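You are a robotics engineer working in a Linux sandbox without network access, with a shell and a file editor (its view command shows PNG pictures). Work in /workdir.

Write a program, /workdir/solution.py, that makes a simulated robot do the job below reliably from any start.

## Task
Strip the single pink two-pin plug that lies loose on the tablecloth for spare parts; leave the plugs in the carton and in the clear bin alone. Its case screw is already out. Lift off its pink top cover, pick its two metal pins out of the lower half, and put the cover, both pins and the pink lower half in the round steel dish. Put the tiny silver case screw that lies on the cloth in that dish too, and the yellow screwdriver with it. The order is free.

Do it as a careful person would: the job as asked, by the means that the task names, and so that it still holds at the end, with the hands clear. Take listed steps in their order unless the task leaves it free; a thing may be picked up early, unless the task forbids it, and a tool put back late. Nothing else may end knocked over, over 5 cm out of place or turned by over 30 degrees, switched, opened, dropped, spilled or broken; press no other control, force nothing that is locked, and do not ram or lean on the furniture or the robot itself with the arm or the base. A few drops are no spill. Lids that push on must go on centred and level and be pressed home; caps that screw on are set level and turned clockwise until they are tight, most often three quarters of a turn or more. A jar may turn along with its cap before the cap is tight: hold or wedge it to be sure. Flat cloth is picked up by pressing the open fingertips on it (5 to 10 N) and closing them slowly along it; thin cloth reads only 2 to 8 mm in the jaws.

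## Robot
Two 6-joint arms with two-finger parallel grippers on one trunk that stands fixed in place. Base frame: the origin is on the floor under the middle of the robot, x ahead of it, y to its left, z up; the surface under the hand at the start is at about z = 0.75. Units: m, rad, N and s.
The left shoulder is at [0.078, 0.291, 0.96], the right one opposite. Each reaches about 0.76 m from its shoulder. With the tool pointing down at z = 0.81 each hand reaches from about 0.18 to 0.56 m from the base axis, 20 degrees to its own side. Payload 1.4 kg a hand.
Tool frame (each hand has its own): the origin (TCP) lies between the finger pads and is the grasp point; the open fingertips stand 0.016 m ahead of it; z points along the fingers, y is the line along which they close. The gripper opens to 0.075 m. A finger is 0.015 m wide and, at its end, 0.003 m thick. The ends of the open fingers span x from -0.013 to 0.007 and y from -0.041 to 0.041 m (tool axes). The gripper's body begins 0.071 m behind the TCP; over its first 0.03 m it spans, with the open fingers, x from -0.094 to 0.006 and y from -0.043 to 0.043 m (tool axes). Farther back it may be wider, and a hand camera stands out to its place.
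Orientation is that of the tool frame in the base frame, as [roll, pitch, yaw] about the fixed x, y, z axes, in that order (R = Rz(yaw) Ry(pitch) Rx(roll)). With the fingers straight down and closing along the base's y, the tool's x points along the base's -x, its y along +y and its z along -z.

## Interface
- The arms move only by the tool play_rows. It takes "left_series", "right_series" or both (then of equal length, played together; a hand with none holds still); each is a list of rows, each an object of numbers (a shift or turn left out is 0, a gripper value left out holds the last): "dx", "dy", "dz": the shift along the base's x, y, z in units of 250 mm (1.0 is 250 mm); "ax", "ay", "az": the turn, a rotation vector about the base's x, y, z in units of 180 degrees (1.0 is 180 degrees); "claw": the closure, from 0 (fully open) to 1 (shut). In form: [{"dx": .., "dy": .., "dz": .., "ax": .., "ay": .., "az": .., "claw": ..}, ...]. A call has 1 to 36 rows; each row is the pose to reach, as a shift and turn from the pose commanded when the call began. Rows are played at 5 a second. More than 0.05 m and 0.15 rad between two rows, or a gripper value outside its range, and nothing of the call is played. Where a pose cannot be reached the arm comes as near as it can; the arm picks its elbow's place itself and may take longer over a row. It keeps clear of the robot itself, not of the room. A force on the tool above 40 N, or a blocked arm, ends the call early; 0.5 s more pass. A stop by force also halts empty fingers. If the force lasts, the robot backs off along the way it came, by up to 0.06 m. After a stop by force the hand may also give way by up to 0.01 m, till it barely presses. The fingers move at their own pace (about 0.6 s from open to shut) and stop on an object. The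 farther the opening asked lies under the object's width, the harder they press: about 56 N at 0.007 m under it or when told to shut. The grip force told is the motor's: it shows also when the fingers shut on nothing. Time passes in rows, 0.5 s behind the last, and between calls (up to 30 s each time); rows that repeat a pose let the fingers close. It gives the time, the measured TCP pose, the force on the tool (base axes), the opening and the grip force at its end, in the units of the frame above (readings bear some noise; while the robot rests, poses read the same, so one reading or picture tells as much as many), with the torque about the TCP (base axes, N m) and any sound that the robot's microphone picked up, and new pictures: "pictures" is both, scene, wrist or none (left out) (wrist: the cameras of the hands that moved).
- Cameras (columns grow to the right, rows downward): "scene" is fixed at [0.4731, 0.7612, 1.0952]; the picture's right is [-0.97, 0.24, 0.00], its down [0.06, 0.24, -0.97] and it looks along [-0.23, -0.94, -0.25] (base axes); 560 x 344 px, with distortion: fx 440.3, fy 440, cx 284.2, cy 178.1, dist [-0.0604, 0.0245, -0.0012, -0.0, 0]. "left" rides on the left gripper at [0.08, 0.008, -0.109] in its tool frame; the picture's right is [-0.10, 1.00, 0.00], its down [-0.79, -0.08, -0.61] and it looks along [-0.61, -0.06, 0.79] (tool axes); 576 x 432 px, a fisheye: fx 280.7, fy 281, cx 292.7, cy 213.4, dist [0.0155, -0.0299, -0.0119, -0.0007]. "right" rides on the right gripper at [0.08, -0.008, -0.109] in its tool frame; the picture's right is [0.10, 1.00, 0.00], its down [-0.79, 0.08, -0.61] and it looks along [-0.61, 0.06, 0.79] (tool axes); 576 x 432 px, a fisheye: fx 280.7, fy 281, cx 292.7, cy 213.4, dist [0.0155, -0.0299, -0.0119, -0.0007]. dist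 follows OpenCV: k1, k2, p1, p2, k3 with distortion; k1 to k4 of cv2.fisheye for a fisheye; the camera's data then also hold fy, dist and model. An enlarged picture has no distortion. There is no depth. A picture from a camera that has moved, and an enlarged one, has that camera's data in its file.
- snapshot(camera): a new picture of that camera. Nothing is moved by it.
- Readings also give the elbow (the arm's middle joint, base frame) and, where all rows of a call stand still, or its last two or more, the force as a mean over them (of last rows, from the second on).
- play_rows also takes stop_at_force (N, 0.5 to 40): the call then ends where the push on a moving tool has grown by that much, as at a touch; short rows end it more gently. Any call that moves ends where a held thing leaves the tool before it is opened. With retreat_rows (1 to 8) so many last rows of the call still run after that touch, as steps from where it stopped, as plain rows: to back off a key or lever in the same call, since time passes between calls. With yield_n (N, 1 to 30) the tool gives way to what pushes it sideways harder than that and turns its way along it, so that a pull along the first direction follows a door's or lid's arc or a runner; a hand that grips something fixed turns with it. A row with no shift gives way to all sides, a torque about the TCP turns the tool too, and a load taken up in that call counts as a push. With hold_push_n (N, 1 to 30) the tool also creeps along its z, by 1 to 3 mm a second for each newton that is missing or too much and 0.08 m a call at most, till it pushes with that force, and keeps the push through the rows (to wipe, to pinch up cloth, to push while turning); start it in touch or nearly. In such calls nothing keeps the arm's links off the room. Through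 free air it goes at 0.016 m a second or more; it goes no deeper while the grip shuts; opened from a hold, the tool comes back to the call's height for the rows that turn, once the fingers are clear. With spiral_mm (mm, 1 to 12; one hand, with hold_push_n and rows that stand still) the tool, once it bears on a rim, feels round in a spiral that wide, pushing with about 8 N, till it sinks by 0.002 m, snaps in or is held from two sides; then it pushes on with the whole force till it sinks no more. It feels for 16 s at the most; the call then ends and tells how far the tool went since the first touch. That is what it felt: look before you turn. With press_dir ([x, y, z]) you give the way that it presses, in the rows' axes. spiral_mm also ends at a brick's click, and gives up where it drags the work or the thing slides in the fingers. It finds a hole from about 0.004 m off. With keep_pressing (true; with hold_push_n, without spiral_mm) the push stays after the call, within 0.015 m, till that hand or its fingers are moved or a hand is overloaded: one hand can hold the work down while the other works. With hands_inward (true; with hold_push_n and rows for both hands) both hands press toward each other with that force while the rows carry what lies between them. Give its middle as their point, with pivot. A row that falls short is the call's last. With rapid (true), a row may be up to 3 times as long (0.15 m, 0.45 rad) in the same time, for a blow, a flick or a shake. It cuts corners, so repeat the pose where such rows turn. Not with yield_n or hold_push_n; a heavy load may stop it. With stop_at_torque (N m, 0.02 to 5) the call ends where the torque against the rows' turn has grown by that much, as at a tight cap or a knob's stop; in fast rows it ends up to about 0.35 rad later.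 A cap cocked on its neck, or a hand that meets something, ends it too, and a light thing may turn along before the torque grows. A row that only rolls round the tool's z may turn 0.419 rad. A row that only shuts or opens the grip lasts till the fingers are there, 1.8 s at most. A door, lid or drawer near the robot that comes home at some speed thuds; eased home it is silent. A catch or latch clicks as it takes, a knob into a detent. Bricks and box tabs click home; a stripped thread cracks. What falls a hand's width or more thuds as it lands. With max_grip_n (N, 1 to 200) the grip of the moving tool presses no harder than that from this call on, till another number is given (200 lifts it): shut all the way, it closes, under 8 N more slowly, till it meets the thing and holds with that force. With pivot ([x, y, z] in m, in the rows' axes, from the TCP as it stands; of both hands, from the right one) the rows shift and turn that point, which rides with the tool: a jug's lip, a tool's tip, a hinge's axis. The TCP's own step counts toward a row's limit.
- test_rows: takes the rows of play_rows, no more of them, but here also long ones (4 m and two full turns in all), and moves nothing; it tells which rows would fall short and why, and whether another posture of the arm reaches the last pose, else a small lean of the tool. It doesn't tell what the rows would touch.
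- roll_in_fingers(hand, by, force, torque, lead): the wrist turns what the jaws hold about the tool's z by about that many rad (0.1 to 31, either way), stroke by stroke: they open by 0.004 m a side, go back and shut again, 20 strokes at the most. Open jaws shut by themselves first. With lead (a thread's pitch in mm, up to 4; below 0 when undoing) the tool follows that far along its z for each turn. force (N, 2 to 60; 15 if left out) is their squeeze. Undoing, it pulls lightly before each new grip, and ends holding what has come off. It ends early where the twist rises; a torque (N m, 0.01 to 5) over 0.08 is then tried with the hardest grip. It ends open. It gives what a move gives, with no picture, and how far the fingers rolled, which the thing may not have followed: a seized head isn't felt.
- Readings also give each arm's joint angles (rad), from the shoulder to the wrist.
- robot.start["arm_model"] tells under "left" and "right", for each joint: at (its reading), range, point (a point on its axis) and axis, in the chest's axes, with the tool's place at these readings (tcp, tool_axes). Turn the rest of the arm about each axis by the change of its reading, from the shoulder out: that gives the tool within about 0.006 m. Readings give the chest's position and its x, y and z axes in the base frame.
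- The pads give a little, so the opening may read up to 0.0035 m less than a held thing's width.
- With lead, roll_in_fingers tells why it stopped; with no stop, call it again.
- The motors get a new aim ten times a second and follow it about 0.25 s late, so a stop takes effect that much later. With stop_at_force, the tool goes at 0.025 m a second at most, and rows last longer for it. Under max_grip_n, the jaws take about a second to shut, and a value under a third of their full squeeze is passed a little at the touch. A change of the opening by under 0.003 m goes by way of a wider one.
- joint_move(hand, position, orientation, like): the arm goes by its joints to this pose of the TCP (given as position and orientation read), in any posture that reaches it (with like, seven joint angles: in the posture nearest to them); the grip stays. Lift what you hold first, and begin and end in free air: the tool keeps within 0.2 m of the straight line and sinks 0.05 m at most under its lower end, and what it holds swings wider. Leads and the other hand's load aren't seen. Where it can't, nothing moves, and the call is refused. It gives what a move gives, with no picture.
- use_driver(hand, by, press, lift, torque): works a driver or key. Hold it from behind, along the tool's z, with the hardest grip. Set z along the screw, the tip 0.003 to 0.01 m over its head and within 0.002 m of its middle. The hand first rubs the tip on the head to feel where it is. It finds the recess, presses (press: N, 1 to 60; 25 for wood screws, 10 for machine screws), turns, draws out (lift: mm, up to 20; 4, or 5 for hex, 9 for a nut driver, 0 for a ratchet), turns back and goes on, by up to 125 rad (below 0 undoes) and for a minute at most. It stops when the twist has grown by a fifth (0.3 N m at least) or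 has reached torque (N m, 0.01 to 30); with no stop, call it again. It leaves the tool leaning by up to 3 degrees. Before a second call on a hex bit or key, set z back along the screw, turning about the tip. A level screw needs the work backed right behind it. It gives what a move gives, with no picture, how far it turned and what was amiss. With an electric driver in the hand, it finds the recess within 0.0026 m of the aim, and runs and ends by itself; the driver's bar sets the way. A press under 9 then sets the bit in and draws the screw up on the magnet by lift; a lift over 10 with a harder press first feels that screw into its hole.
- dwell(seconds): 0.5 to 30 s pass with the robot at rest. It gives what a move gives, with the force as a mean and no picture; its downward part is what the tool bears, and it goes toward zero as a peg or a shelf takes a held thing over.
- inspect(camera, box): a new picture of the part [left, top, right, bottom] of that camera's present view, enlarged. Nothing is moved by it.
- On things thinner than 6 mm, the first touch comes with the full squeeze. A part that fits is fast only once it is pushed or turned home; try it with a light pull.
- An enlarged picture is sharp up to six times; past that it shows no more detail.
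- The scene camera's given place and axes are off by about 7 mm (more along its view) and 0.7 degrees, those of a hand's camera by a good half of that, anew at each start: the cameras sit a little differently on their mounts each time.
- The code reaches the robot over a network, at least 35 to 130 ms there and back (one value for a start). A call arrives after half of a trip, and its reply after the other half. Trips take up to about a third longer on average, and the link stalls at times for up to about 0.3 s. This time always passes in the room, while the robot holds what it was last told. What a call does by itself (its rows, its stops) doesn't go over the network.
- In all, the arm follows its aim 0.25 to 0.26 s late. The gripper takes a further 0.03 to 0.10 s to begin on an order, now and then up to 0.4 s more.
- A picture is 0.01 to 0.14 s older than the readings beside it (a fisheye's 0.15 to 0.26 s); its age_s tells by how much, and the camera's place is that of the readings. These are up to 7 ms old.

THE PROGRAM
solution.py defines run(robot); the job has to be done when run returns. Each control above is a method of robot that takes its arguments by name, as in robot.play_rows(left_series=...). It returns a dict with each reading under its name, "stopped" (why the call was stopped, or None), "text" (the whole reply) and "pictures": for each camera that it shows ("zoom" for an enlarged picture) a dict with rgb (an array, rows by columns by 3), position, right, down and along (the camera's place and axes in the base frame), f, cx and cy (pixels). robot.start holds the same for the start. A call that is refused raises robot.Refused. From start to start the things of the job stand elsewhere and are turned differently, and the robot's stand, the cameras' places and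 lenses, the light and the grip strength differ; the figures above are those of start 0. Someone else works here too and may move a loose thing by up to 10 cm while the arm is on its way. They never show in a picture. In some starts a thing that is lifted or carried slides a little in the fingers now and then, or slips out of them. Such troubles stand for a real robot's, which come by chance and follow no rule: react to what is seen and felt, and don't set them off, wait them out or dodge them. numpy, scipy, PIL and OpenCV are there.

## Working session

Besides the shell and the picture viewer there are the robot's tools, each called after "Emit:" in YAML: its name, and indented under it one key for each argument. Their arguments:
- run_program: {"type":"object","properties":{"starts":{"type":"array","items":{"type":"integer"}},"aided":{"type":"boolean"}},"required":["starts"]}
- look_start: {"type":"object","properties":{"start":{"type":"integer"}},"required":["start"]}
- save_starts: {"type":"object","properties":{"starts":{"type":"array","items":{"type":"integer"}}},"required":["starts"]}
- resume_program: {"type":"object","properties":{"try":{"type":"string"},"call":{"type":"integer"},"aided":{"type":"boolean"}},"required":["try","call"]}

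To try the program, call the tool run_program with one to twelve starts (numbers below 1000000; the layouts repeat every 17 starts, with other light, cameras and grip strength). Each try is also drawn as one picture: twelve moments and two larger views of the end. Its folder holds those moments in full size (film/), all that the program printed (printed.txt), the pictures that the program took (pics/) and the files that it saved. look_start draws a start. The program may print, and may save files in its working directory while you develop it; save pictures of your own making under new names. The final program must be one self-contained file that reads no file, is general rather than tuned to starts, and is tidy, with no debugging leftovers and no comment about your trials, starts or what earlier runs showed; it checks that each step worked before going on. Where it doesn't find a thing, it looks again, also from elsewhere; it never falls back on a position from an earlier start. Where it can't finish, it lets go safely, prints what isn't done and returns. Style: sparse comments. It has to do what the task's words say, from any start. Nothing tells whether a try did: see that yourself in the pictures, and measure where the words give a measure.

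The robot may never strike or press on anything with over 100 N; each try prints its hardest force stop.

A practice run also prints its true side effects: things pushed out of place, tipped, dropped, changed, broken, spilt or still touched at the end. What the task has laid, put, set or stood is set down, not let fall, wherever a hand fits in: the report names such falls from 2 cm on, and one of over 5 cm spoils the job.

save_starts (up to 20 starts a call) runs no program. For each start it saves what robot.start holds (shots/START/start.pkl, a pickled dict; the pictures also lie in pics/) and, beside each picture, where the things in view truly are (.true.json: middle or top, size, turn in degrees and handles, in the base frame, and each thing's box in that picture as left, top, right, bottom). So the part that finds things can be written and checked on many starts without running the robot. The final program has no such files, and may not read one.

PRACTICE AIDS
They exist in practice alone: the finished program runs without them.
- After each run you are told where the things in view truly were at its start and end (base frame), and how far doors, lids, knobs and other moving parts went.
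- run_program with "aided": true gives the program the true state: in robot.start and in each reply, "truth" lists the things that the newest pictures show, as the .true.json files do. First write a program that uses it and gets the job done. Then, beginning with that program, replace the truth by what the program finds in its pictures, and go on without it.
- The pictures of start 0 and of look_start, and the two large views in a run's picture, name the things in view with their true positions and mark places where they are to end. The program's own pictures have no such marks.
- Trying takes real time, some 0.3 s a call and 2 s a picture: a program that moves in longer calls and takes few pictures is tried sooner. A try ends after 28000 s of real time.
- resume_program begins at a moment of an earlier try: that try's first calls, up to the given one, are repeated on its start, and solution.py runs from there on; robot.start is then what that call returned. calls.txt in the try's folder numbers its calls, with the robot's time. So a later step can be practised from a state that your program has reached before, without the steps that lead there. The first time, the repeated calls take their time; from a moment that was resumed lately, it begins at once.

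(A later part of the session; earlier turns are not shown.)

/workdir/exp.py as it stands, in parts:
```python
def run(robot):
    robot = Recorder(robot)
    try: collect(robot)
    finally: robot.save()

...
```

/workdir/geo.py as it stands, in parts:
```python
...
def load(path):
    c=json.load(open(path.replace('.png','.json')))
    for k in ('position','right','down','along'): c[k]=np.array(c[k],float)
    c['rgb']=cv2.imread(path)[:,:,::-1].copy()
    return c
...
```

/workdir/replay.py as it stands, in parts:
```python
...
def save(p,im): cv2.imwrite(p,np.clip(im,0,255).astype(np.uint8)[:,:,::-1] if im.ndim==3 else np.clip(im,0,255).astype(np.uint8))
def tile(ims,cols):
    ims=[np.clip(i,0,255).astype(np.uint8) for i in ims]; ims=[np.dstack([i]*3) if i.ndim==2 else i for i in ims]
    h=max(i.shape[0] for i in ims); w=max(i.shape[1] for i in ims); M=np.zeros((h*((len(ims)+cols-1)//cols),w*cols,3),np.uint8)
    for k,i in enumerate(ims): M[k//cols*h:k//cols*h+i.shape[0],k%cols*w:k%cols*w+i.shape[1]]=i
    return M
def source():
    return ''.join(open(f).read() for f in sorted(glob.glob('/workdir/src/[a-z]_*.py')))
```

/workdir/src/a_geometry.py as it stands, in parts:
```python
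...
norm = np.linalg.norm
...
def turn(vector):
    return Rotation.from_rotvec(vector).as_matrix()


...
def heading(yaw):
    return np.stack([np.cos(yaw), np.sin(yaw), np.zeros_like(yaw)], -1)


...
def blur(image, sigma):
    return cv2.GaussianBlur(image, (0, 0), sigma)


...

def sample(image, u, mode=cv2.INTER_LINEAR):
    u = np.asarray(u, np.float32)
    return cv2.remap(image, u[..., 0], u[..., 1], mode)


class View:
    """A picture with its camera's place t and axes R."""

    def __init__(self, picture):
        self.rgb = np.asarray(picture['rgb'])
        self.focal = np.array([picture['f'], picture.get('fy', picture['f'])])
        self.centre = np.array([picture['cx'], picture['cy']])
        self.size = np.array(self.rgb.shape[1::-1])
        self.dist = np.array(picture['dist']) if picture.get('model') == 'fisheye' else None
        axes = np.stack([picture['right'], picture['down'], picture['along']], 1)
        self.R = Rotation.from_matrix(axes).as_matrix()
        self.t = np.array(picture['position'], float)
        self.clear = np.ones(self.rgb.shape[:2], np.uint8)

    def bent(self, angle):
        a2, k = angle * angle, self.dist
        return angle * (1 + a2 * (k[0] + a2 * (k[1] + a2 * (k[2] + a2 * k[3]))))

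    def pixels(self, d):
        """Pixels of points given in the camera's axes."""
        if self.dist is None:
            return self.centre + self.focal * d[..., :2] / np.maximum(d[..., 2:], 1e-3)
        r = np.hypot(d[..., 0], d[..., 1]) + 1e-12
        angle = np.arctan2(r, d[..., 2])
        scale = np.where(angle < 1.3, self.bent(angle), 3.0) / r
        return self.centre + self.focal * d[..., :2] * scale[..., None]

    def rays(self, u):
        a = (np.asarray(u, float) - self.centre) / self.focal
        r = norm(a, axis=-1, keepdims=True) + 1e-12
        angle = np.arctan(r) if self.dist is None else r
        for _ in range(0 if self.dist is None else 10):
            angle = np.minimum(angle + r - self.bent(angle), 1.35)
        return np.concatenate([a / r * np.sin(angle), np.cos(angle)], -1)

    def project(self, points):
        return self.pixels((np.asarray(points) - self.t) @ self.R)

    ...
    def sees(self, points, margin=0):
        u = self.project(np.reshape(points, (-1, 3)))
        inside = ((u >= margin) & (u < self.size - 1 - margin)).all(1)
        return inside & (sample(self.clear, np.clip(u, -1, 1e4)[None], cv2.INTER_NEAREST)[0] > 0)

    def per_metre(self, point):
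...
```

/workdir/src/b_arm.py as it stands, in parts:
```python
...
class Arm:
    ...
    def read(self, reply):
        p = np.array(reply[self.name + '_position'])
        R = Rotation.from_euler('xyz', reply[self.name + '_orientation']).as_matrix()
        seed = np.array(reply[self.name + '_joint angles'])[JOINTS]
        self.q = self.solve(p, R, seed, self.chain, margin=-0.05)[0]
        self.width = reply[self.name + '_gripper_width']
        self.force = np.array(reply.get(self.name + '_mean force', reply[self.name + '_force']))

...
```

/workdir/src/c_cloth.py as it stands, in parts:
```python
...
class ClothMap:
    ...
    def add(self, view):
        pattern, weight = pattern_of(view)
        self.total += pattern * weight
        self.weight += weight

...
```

View /workdir/pics/m.png

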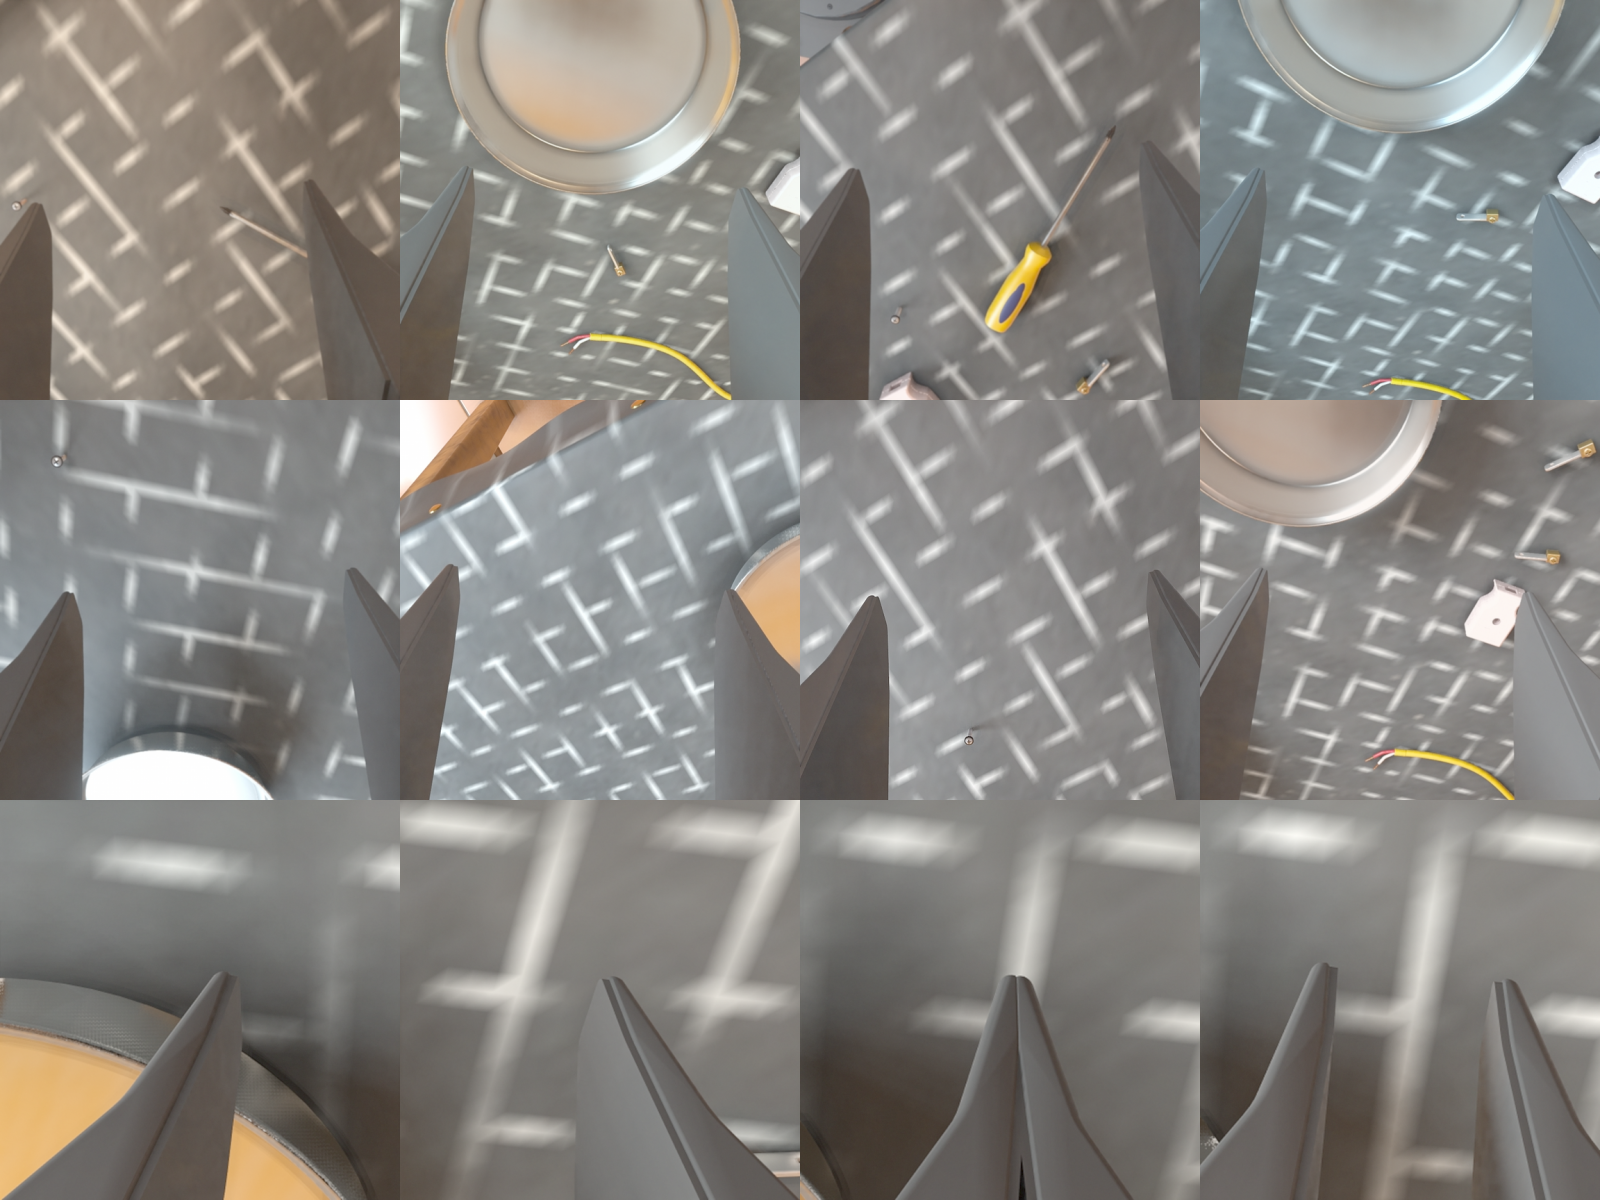

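```bash
cd /workdir && cat >> replay.py <<'E'
def load_cal(run, G):
    c=pickle.load(open(run+'/cal.pkl','rb'))
    def mk(cls,d):
        o=cls.__new__(cls); o.__dict__.update(d); return o
    return dict(arms=[mk(G['Arm'],a) for a in c['arms']],views=[mk(G['View'],v) for v in c['views']],later=[mk(G['View'],v) for v in c['later']],cloth=mk(G['ClothMap'],c['cloth']),truth=c['truth'])
E
cat > t3.py <<'E'
from replay import *
exec(source()); np.set_printoptions(precision=2, suppress=True, linewidth=200)
def sharp_edges(view):
    light=np.sqrt(view.rgb.astype(np.float32)+8)
    fine=blur(light,1.0)-blur(light,2.5)
    gx,gy=(cv2.Sobel(fine,-1,*d)/8 for d in ((1,0),(0,1)))
    strength=(gx*gx+gy*gy).sum(2)
    floor=6*np.median(strength)
    return blur(np.dstack([(gx*gx-gy*gy).sum(2),(2*gx*gy).sum(2)])/(strength+floor)[...,None],0.8),strength,floor
ims=[]
for r in (0,3,7,10):
    c=load_cal(f'runs/006_start{r}',globals())
    Z=[v for v in c['later'] if v.kind=='inspect']
    for k in (0,3,6,7,8):
        E,s,f=sharp_edges(Z[k]); print(r,k,f,np.percentile(s,[90,99,99.9])/f)
        ims.append(cv2.resize(norm(E,axis=2)*255,(320,320),interpolation=cv2.INTER_AREA))
save('pics/m.png',tile(ims,5))
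E
python3 t3.py
```

```text
0 0 0.0035190228 [  3.57  27.33 234.03]
0 3 0.00302754 [  2.4   19.5  218.44]
0 6 0.0017493095 [  0.57   5.86 438.82]
0 7 0.0022757724 [  1.2   97.15 549.1 ]
0 8 0.0020608215 [  0.58  49.75 566.79]
3 0 0.003918809 [  4.89  98.02 352.67]
3 3 0.0033373488 [  3.32  97.78 442.85]
3 6 0.0020037908 [  0.58  44.69 534.81]
3 7 0.0023648678 [  1.28 119.13 835.28]
3 8 0.0020104954 [  0.65  62.89 605.2 ]
7 0 0.0031770032 [  3.85  87.83 619.88]
7 3 0.0025543128 [  3.16  43.42 694.82]
7 6 0.0015077572 [   0.52  104.05 1166.12]
7 7 0.0019001341 [   1.76  176.97 1172.03]
7 8 0.001914952 [  0.68  62.4  985.57]
10 0 0.0036459267 [  5.31  51.16 578.49]
10 3 0.0027944127 [  5.43 219.05 834.7 ]
10 6 0.0016836324 [   0.56    5.03 1571.7 ]
10 7 0.0024330027 [   1.94  216.64 1056.78]
10 8 0.0018942937 [  0.73 107.64 958.  ]
```

View /workdir/pics/m.png

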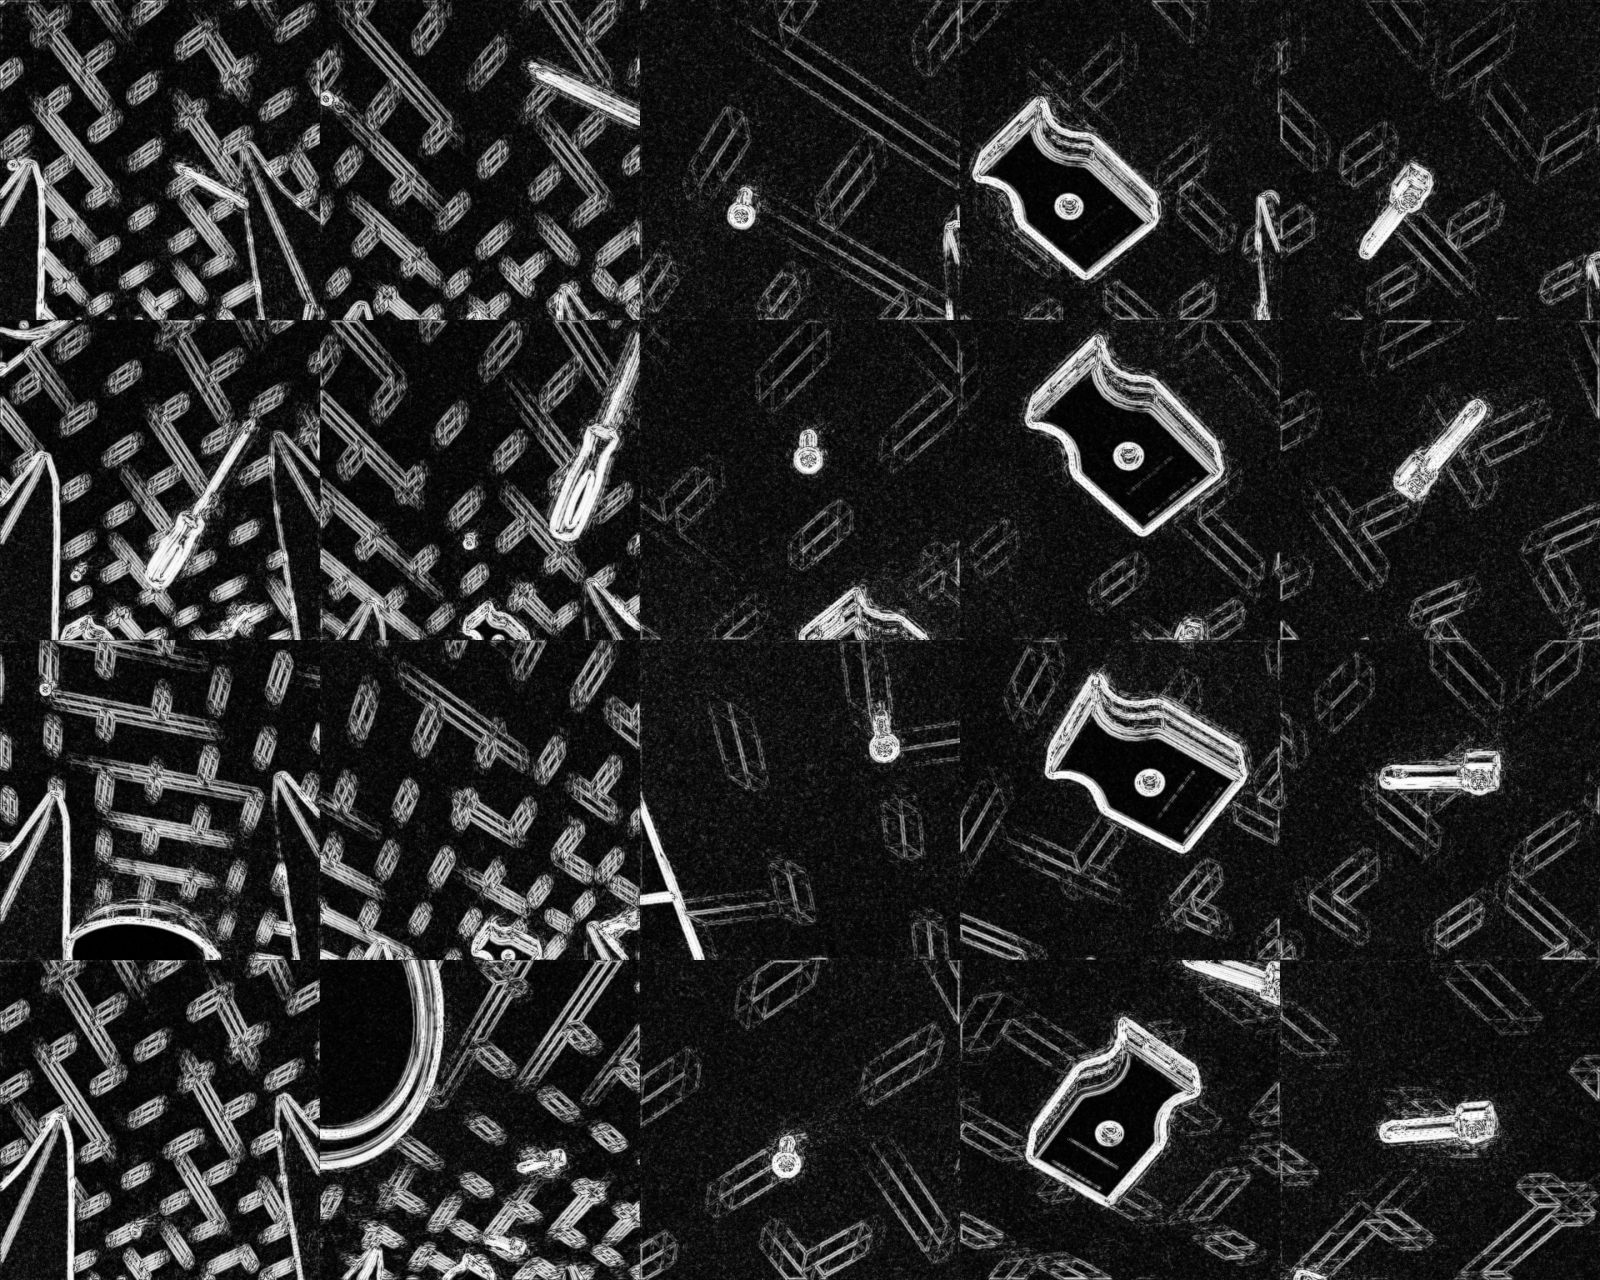

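```bash
cd /workdir && cat > t3.py <<'E'
from replay import *
exec(source()); np.set_printoptions(precision=2, suppress=True, linewidth=200)
def sharp_edges(view):
    light=np.sqrt(view.rgb.astype(np.float32)+8)
    def slopes(sigma):
        gx,gy=(cv2.Sobel(blur(light,sigma),-1,*d)/8 for d in ((1,0),(0,1)))
        return gx,gy,np.sqrt((gx*gx+gy*gy).sum(2))+1e-6
    gx,gy,fine=slopes(0.8)
    s=np.maximum(fine-1.1*slopes(2.2)[2],0)
    w=s/(s+0.06)/fine**2
    return blur(np.dstack([(gx*gx-gy*gy).sum(2)*w,(2*gx*gy).sum(2)*w]),0.8),s
if __name__=='__main__':
  ims=[]
  for r in (0,3,7,10):
    c=load_cal(f'runs/006_start{r}',globals())
    Z=[v for v in c['later'] if v.kind=='inspect']
    for k in (0,1,3,7,8):
        E,s=sharp_edges(Z[k]); print(r,k,np.percentile(s,[50,90,99,99.9]))
        ims.append(cv2.resize(norm(E,axis=2)*300,(320,320),interpolation=cv2.INTER_AREA))
  save('pics/m.png',tile(ims,5))
E
python3 t3.py | head -5
```

```text
0 0 [0.01 0.04 0.2  0.82]
0 1 [0.01 0.16 0.83 1.85]
0 3 [0.01 0.03 0.14 0.72]
0 7 [0.01 0.03 0.3  0.99]
0 8 [0.01 0.03 0.15 0.95]
```

View /workdir/pics/m.png

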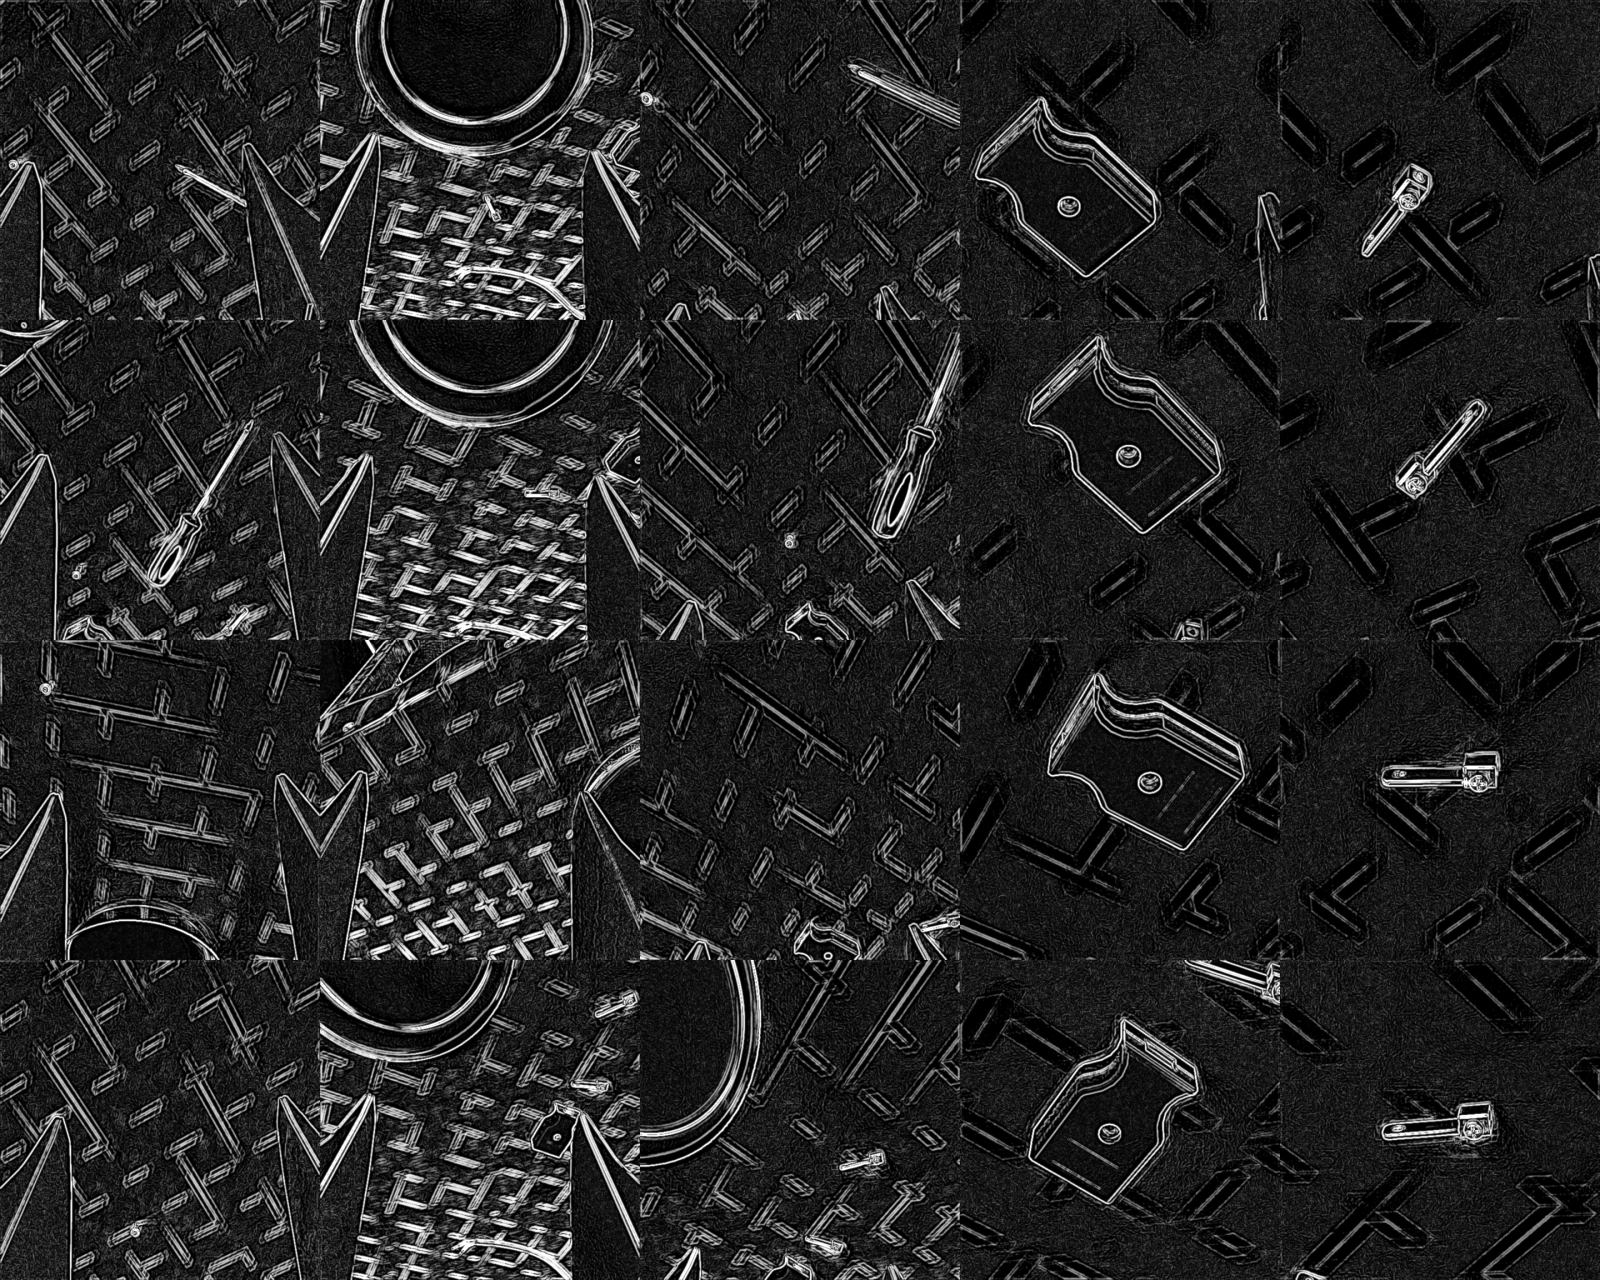

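```bash
cd /workdir && cat > t4.py <<'E'
from t3 import *
c=load_cal('runs/006_start10',globals())
Z=[v for v in c['later'] if v.kind=='inspect']
ims=[]
for a,v,ap in zip(c['arms'],Z[:2],([(108,283),(511,245)],[(89,243),(461,272)])):
    r=v.rays(np.array(ap,float))@a.mount[0].T   # tool axes
    s=np.sign(r[:,1]-r[:,1].mean())
    lam=np.linalg.lstsq(np.c_[r[0]*s[0],r[1]*s[1]],[0,0.0755,0],rcond=None)[0]
    mid=(lam[:,None]*r).mean(0); print(a.name,s,(mid+a.mount[1])*1000, (lam[:,None]*r)*1000)
    X,Zz=np.meshgrid(np.arange(0.01,-0.05,-0.000125),np.arange(-0.05,0.01,0.000125))
    for sg in (-1,1):
        P=np.stack([X,np.full_like(X,sg*0.0375),Zz],-1)+mid
        im=sample(v.rgb,v.pixels(P@a.mount[0])); im=(255*(im/255)**0.6).astype(np.uint8)
        im[::80,::4]=(255,0,0); im[::4,::80]=(255,0,0); ims.append(im)
    Y,Zz=np.meshgrid(np.arange(0.03,0.06,0.000125),np.arange(-0.05,0.01,0.000125))
    P=[np.stack([0*Y,sg*Y,Zz],-1)+mid for sg in (-1,1)]
    im=np.hstack([sample(v.rgb,v.pixels(p@a.mount[0])) for p in P]); im=(255*(im/255)**0.6).astype(np.uint8)
    im[::80,::4]=(255,0,0); im[::4,::80]=(255,0,0); ims.append(im)
save('pics/m.png',tile(ims,3))
E
python3 t4.py
```

```text
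left [-1.  1.] [ 5.98  4.09 11.92] [[-75.45 -42.11 121.64]
 [-74.7   33.38 122.1 ]]
right [-1.  1.] [ 1.27 -2.94 22.84] [[-78.82 -33.34 131.69]
 [-78.36  42.16 131.96]]
```

View /workdir/pics/m.png

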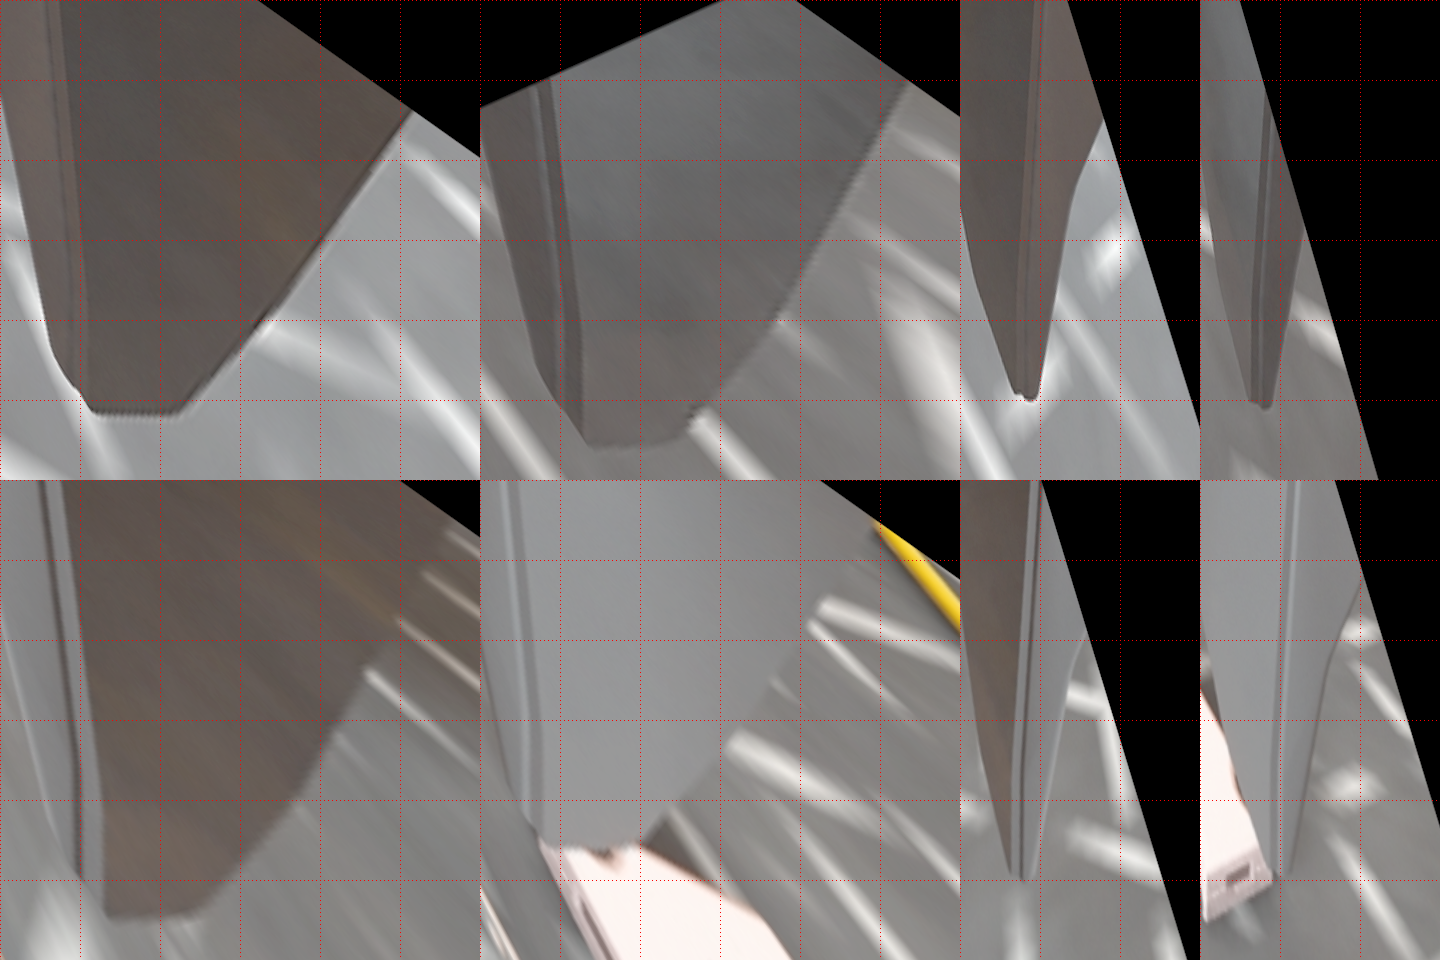

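```bash
cd /workdir && python3 - <<'E'
s=open('src/a_geometry.py').read()
s=s.replace('''def sample(image, u, mode=cv2.INTER_LINEAR):
    u = np.asarray(u, np.float32)
    return cv2.remap(image, u[..., 0], u[..., 1], mode)
''','''def sample(image, u, mode=cv2.INTER_LINEAR):
    """The image's values at the pixels u; 0 outside it."""
    flat = np.clip(np.reshape(u, (-1, 2)), -9, 9999).astype(np.float32)
    rows = np.resize(flat, (len(flat) // 1024 + 1, 1024, 2))
    values = cv2.remap(image, rows, None, mode).reshape(-1, *image.shape[2:])
    return values[:len(flat)].reshape(np.shape(u)[:-1] + image.shape[2:])


def grid(*axes):
    return np.stack(np.meshgrid(*axes, indexing='ij'), -1).reshape(-1, len(axes))


def span(half, step):
    return np.arange(-int(half / step), int(half / step) + 1) * step


def trace(corners, step):
    """A line through the corners, cut into short pieces, each given by its two ends."""
    corners = np.asarray(corners, float)
    runs = [np.linspace(a, b, int(norm(b - a) / step) + 2) for a, b in zip(corners, corners[1:])]
    return np.concatenate([np.stack([run[:-1], run[1:]], 1) for run in runs])


def best_of(score, guesses, steps, soft, keep=4):
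    """Climbs score(parameters, softness) from the best few guesses; gives the top and its parameters."""
    first = np.concatenate([score(part, soft) for part in np.array_split(guesses, len(guesses) // 1500 + 1)])
    around, tops = grid(*[(0, -1, 1)] * len(steps)) * steps, []
    for _ in range(keep):
        x = guesses[np.argmax(first)]
        first[(np.abs(guesses - x) < 2.5 * np.asarray(steps)).all(1)] = -np.inf
        for size, softness in ((0.5, soft), (0.25, soft / 2), (0.12, 1), (0.05, 1)):
            for _ in range(6):
                values = score(x + size * around, softness)
                x = x + size * around[np.argmax(values)]
                if np.argmax(values) == 0:
                    break
        tops.append((values.max(), x))
    return max(tops, key=lambda top: top[0])
''')
s=s.replace('''        self.clear = np.ones(self.rgb.shape[:2], np.uint8)
''','''        self.clear = np.ones(self.rgb.shape[:2], np.uint8)
        self.cache = {}
''')
s=s.replace('''        return inside & (sample(self.clear, np.clip(u, -1, 1e4)[None], cv2.INTER_NEAREST)[0] > 0)
''','''        return inside & (sample(self.clear, u, cv2.INTER_NEAREST) > 0)
''')
s=s.rstrip()+'''

    def sharpness(self):
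        """How much steeper than a blurred edge each pixel is, and its direction as a doubled angle."""
        if 'sharpness' not in self.cache:
            light = np.sqrt(self.rgb.astype(np.float32) + 8)
            fine, broad = (np.stack([cv2.Sobel(blur(light, sigma), -1, *d) / 8 for d in ((1, 0), (0, 1))])
                           for sigma in (0.8, 2.2))
            steep, (gx, gy) = np.sqrt((fine * fine).sum((0, 3))) + 1e-6, fine
            direction = np.dstack([(gx * gx - gy * gy).sum(2), (2 * gx * gy).sum(2)]) / steep[..., None] ** 2
            self.cache['sharpness'] = np.maximum(steep - 1.1 * np.sqrt((broad * broad).sum((0, 3))), 0), direction
        return self.cache['sharpness']

    def edge_match(self, u, soft):
        """For pieces of line, given by their ends' pixels: how well each lies along a sharp edge."""
        if soft not in self.cache:
            sharp, direction = self.sharpness()
            self.cache[soft] = blur(direction * (sharp / (sharp + 0.08))[..., None], 0.8 * soft)
        dx, dy = np.moveaxis(u[..., 1, :] - u[..., 0, :], -1, 0)
        edge = sample(self.cache[soft], (u[..., 0, :] + u[..., 1, :]) / 2)
        return (edge[..., 0] * (dy * dy - dx * dx) - edge[..., 1] * 2 * dx * dy) / (dx * dx + dy * dy + 1e-9)


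'''
open('src/a_geometry.py','w').write(s)
s=open('replay.py').read()
s=s.replace("o.__dict__.update(d); return o","o.__dict__.update(d); o.cache={}; return o")
open('replay.py','w').write(s)
E
cat > t4.py <<'E'
from replay import *
import time
exec(source()); np.set_printoptions(precision=2, suppress=True, linewidth=200)
def lines_of(m, opening=0.075):
    pad=[(0.0055,0,0),(m[0],0,0),(m[1],0,-0.0135),(m[2],0,-0.025)]
    back=[(0.0055,0,0),(0.0055,m[3],m[4]),(0.0085,m[5],-0.024)]
    P=np.concatenate([np.concatenate([np.stack([np.linspace(a,b,n+1)[:-1],np.linspace(a,b,n+1)[1:]],1) for a,b,n in zip(np.array(l),np.array(l)[1:],ns)]) for l,ns in ((pad,(8,14,10)),(back,(6,24)))])
    return np.concatenate([(P+[0,opening/2,0])*[1,s,1] for s in (-1,1)])
def fit(a,v,L,x0=None):
    ahead=a.tip_in_camera/norm(a.tip_in_camera)
    def score(x,soft):
        tips=a.tip_in_camera+x[:,:3]*[1,1,0]+x[:,2:3]*ahead
        d=np.einsum('nij,kej->nkei',turn(x[:,3:]*ahead),L@a.mount[0])+tips[:,None,None]
        return v.edge_match(v.pixels(d),soft).mean(1)
    G=grid(span(.011,.0008),span(.011,.0008),span(.012,.003),[0]) if x0 is None else x0[None]
    s,x=best_of(score,G,[.0008,.0008,.003,.01],3,4 if x0 is None else 1)
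    return s,x,a.tip_in_camera+x[:3]*[1,1,0]+x[2]*ahead,score
m=np.array([-.0055,-.017,-.024,.0025,-.0003,.0065])
D=[]
for r in (0,3,7,10):
    c=load_cal(f'runs/006_start{r}',globals())
    for a,v in zip(c['arms'],[v for v in c['later'] if v.kind=='inspect']):
        t=time.time(); s,x,tip,_=fit(a,v,lines_of(m)); D.append([a,v,x]); print(r,a.name,round(s,3),x*1000,round(time.time()-t,1),'tip in tool',(a.mount[0]@tip+a.mount[1])*1000,'model',(a.mount[0]@tip+a.mount[1]+a.errors[21:24])*1000)
for it in range(3):
    def cost(mm):
        return -np.mean([fit_score(a,v,x,mm/1000) for a,v,x in D])
    def fit_score(a,v,x,mm):
        ahead=a.tip_in_camera/norm(a.tip_in_camera)
        d=lines_of(mm)@a.mount[0]@turn(x[3]*ahead).T+a.tip_in_camera+x[:3]*[1,1,0]+x[2]*ahead
        return v.edge_match(v.pixels(d),1).mean()
    res=minimize(cost,m*1000,method='Nelder-Mead',options=dict(initial_simplex=m*1000+np.r_[np.zeros((1,6)),np.eye(6)*0.5],maxfev=300)); m=res.x/1000; print(res.fun,res.x)
    for d in D: d[2]=fit(d[0],d[1],lines_of(m),d[2])[1]
ims=[]
for a,v,x in D:
    s,x,tip,_=fit(a,v,lines_of(m)); print(round(s,3),x*1000)
    ahead=a.tip_in_camera/norm(a.tip_in_camera)
    u=v.pixels(lines_of(m)@a.mount[0]@turn(x[3]*ahead).T+tip).mean(1)
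    for half in (u[:len(u)//2],u[len(u)//2:]):
        o=half[0]-[50,15]; g=np.stack(np.meshgrid(np.arange(300),np.arange(330)),-1)/3+o
        im=(255*(sample(v.rgb,g)/255)**.6).astype(np.uint8)
        for p in (half-o)*3: cv2.circle(im,tuple(int(k) for k in np.round(p)),1,(255,0,0),-1)
        ims.append(im)
save('pics/m.png',tile(ims[:12],6))
E
python3 t4.py
```

```text
0 left 0.385 [-8.1   0.01  1.86 -3.1 ] 2.0 tip in tool [-4.24 -8.16 17.54] model [ 0.4  -0.52 12.87]
0 right 0.358 [ 1.36 -2.94  0.75 -4.  ] 2.0 tip in tool [-1.97  1.17 18.43] model [-0.62 -0.93 13.25]
3 left 0.398 [-0.5  -9.21 -7.86 -7.6 ] 2.9 tip in tool [ 7.69  0.67 15.11] model [ 0.33  0.32 14.71]
3 right 0.352 [ 0.74 -1.81 -6.15  7.3 ] 2.0 tip in tool [ 0.91  0.26 11.99] model [ 0.61  0.23 13.21]
7 left 0.407 [ 1.9  -3.14 -3.15 -1.3 ] 2.1 tip in tool [ 0.02  2.3  15.29] model [ 1.76  0.33 13.03]
7 right 0.422 [-2.66 -3.64 -0.15  6.1 ] 2.2 tip in tool [-1.3  -2.93 18.1 ] model [-1.04  1.07 14.  ]
10 left 0.459 [ 3.3  -1.85 -1.86 -8.6 ] 2.2 tip in tool [-1.83  3.53 15.6 ] model [-0.69 -0.56 14.17]
10 right 0.429 [-1.84 -2.76  5.79  5.8 ] 2.4 tip in tool [-5.23 -1.76 22.49] model [-0.92 -0.03 14.77]
-0.5559643635578209 [ -4.71 -17.26 -24.42   2.93   0.68   4.82]
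-0.5854092411140888 [ -4.69 -17.18 -24.59   2.95   0.84   4.76]
-0.5859565111604204 [ -4.79 -17.25 -24.59   2.94   0.88   4.76]
0.544 [-8.06  0.04  1.71 -3.2 ]
0.521 [ 1.36 -3.72  0.6  -7.2 ]
0.605 [-0.5  -9.06 -7.86 -7.9 ]
0.504 [ 0.72 -2.05 -6.21  5.  ]
0.648 [ 1.9  -2.98 -3.21 -1.2 ]
0.625 [-2.64 -3.61 -0.36  7.8 ]
0.683 [ 3.3  -1.84 -1.89 -8.1 ]
0.555 [-1.76 -3.06  5.79  8.5 ]
```

View /workdir/pics/m.png

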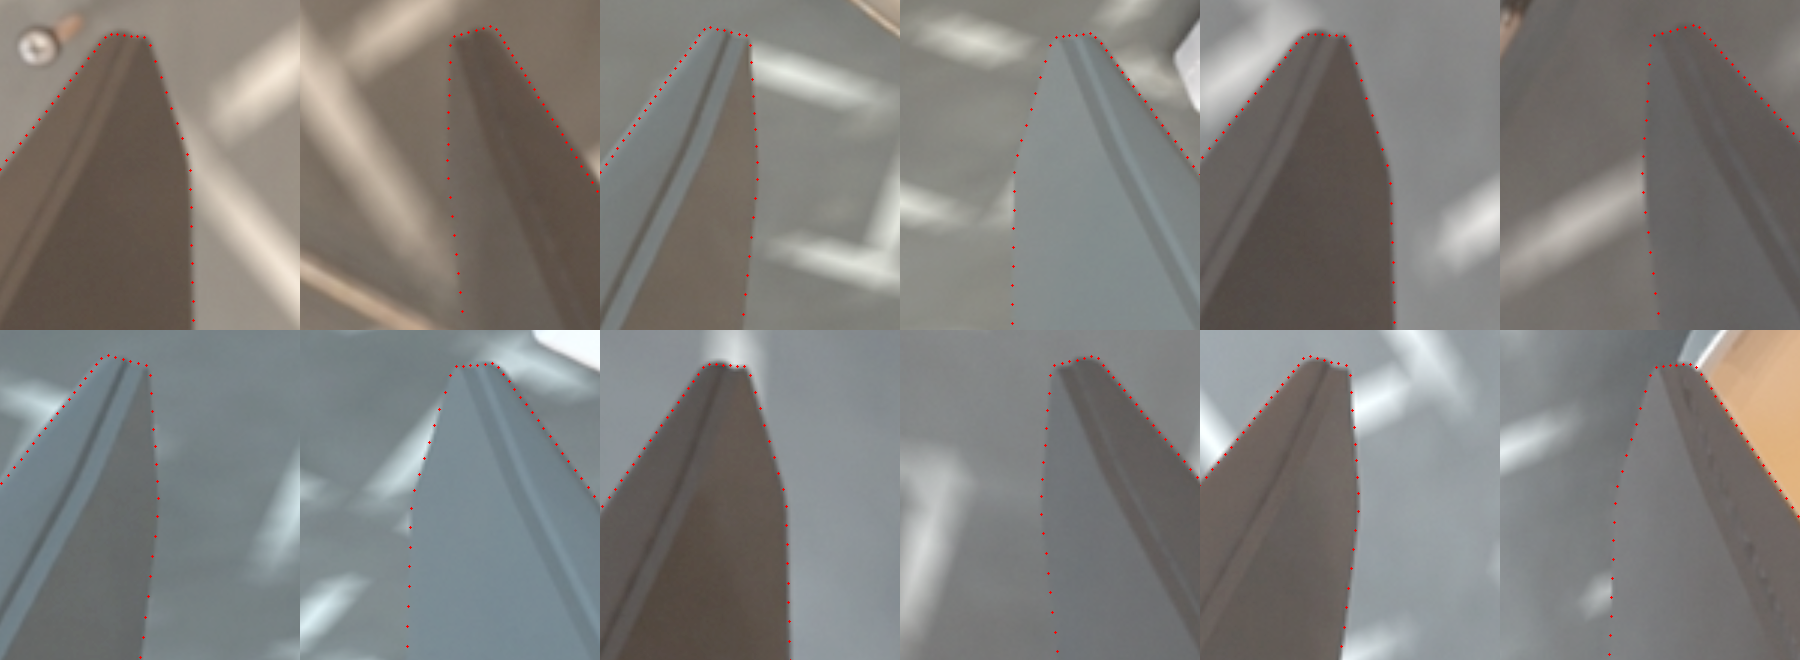

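```bash
cd /workdir && cat > t5.py <<'E'
from replay import *
import json
exec(source()); np.set_printoptions(precision=3, suppress=True, linewidth=200)
S={}
for f in glob.glob('shots/*/pics/*.true.json'):
    for t in json.load(open(f))['things']: S.setdefault(t['name'],set()).add(tuple(t.get('size',())))
for k,v in S.items(): print(k,sorted(v)[:4],len(v))
ims=[]
def top(v,c,z,yaw,half,px):
    g=np.stack(np.meshgrid(np.linspace(-half,half,px),np.linspace(half,-half,px)),-1)
    P=np.r_[c[:2],z]+g[...,:1]*heading(yaw)+g[...,1:]*heading(yaw+np.pi/2)
    im=(255*(sample(v.rgb,v.project(P))/255)**.8).astype(np.uint8); st=int(px*0.005/half)
    im[::st,::4]=(255,0,0); im[::4,::st]=(255,0,0); return im
for r in (0,3,7,10):
    c=load_cal(f'runs/006_start{r}',globals())
    Z=[v for v in c['later'] if v.kind=='inspect']
    T=sorted([t for t in c['truth'] if t['name'] in ('plug cover','plug pin','case screw')],key=lambda t:(t['name'],tuple(np.round(t['centre'],2))))
    for t,v in list(zip(T,Z[6:]))[:3]:
        ims.append(top(v,t['centre'],{'plug cover':.766,'plug pin':.757,'case screw':.765}[t['name']],np.radians(t['yaw'])+np.pi/2,0.03,300))
save('pics/m.png',tile(ims,6))
E
python3 t5.py
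```

```text
plug cover [(0.028, 0.043, 0.008)] 1
parts dish [(0.094, 0.094)] 1
plug pin [(0.006, 0.029, 0.009)] 1
upper-row plug [(0.028, 0.043, 0.008)] 1
yellow screwdriver [(0.141, 0.017, 0.017)] 1
steel parts dish [(0.15, 0.146, 0.042)] 1
previous channel key [()] 1
next channel key [()] 1
remote control [(0.044, 0.188, 0.022)] 1
volume down key [()] 1
wide carton flap [()] 1
volume up key [()] 1
carton lock tab [()] 1
remote power key [()] 1
new pink plug [(0.028, 0.058, 0.016)] 1
socket box [(0.069, 0.118, 0.038)] 1
case screw [(0.005, 0.005, 0.015)] 1
```

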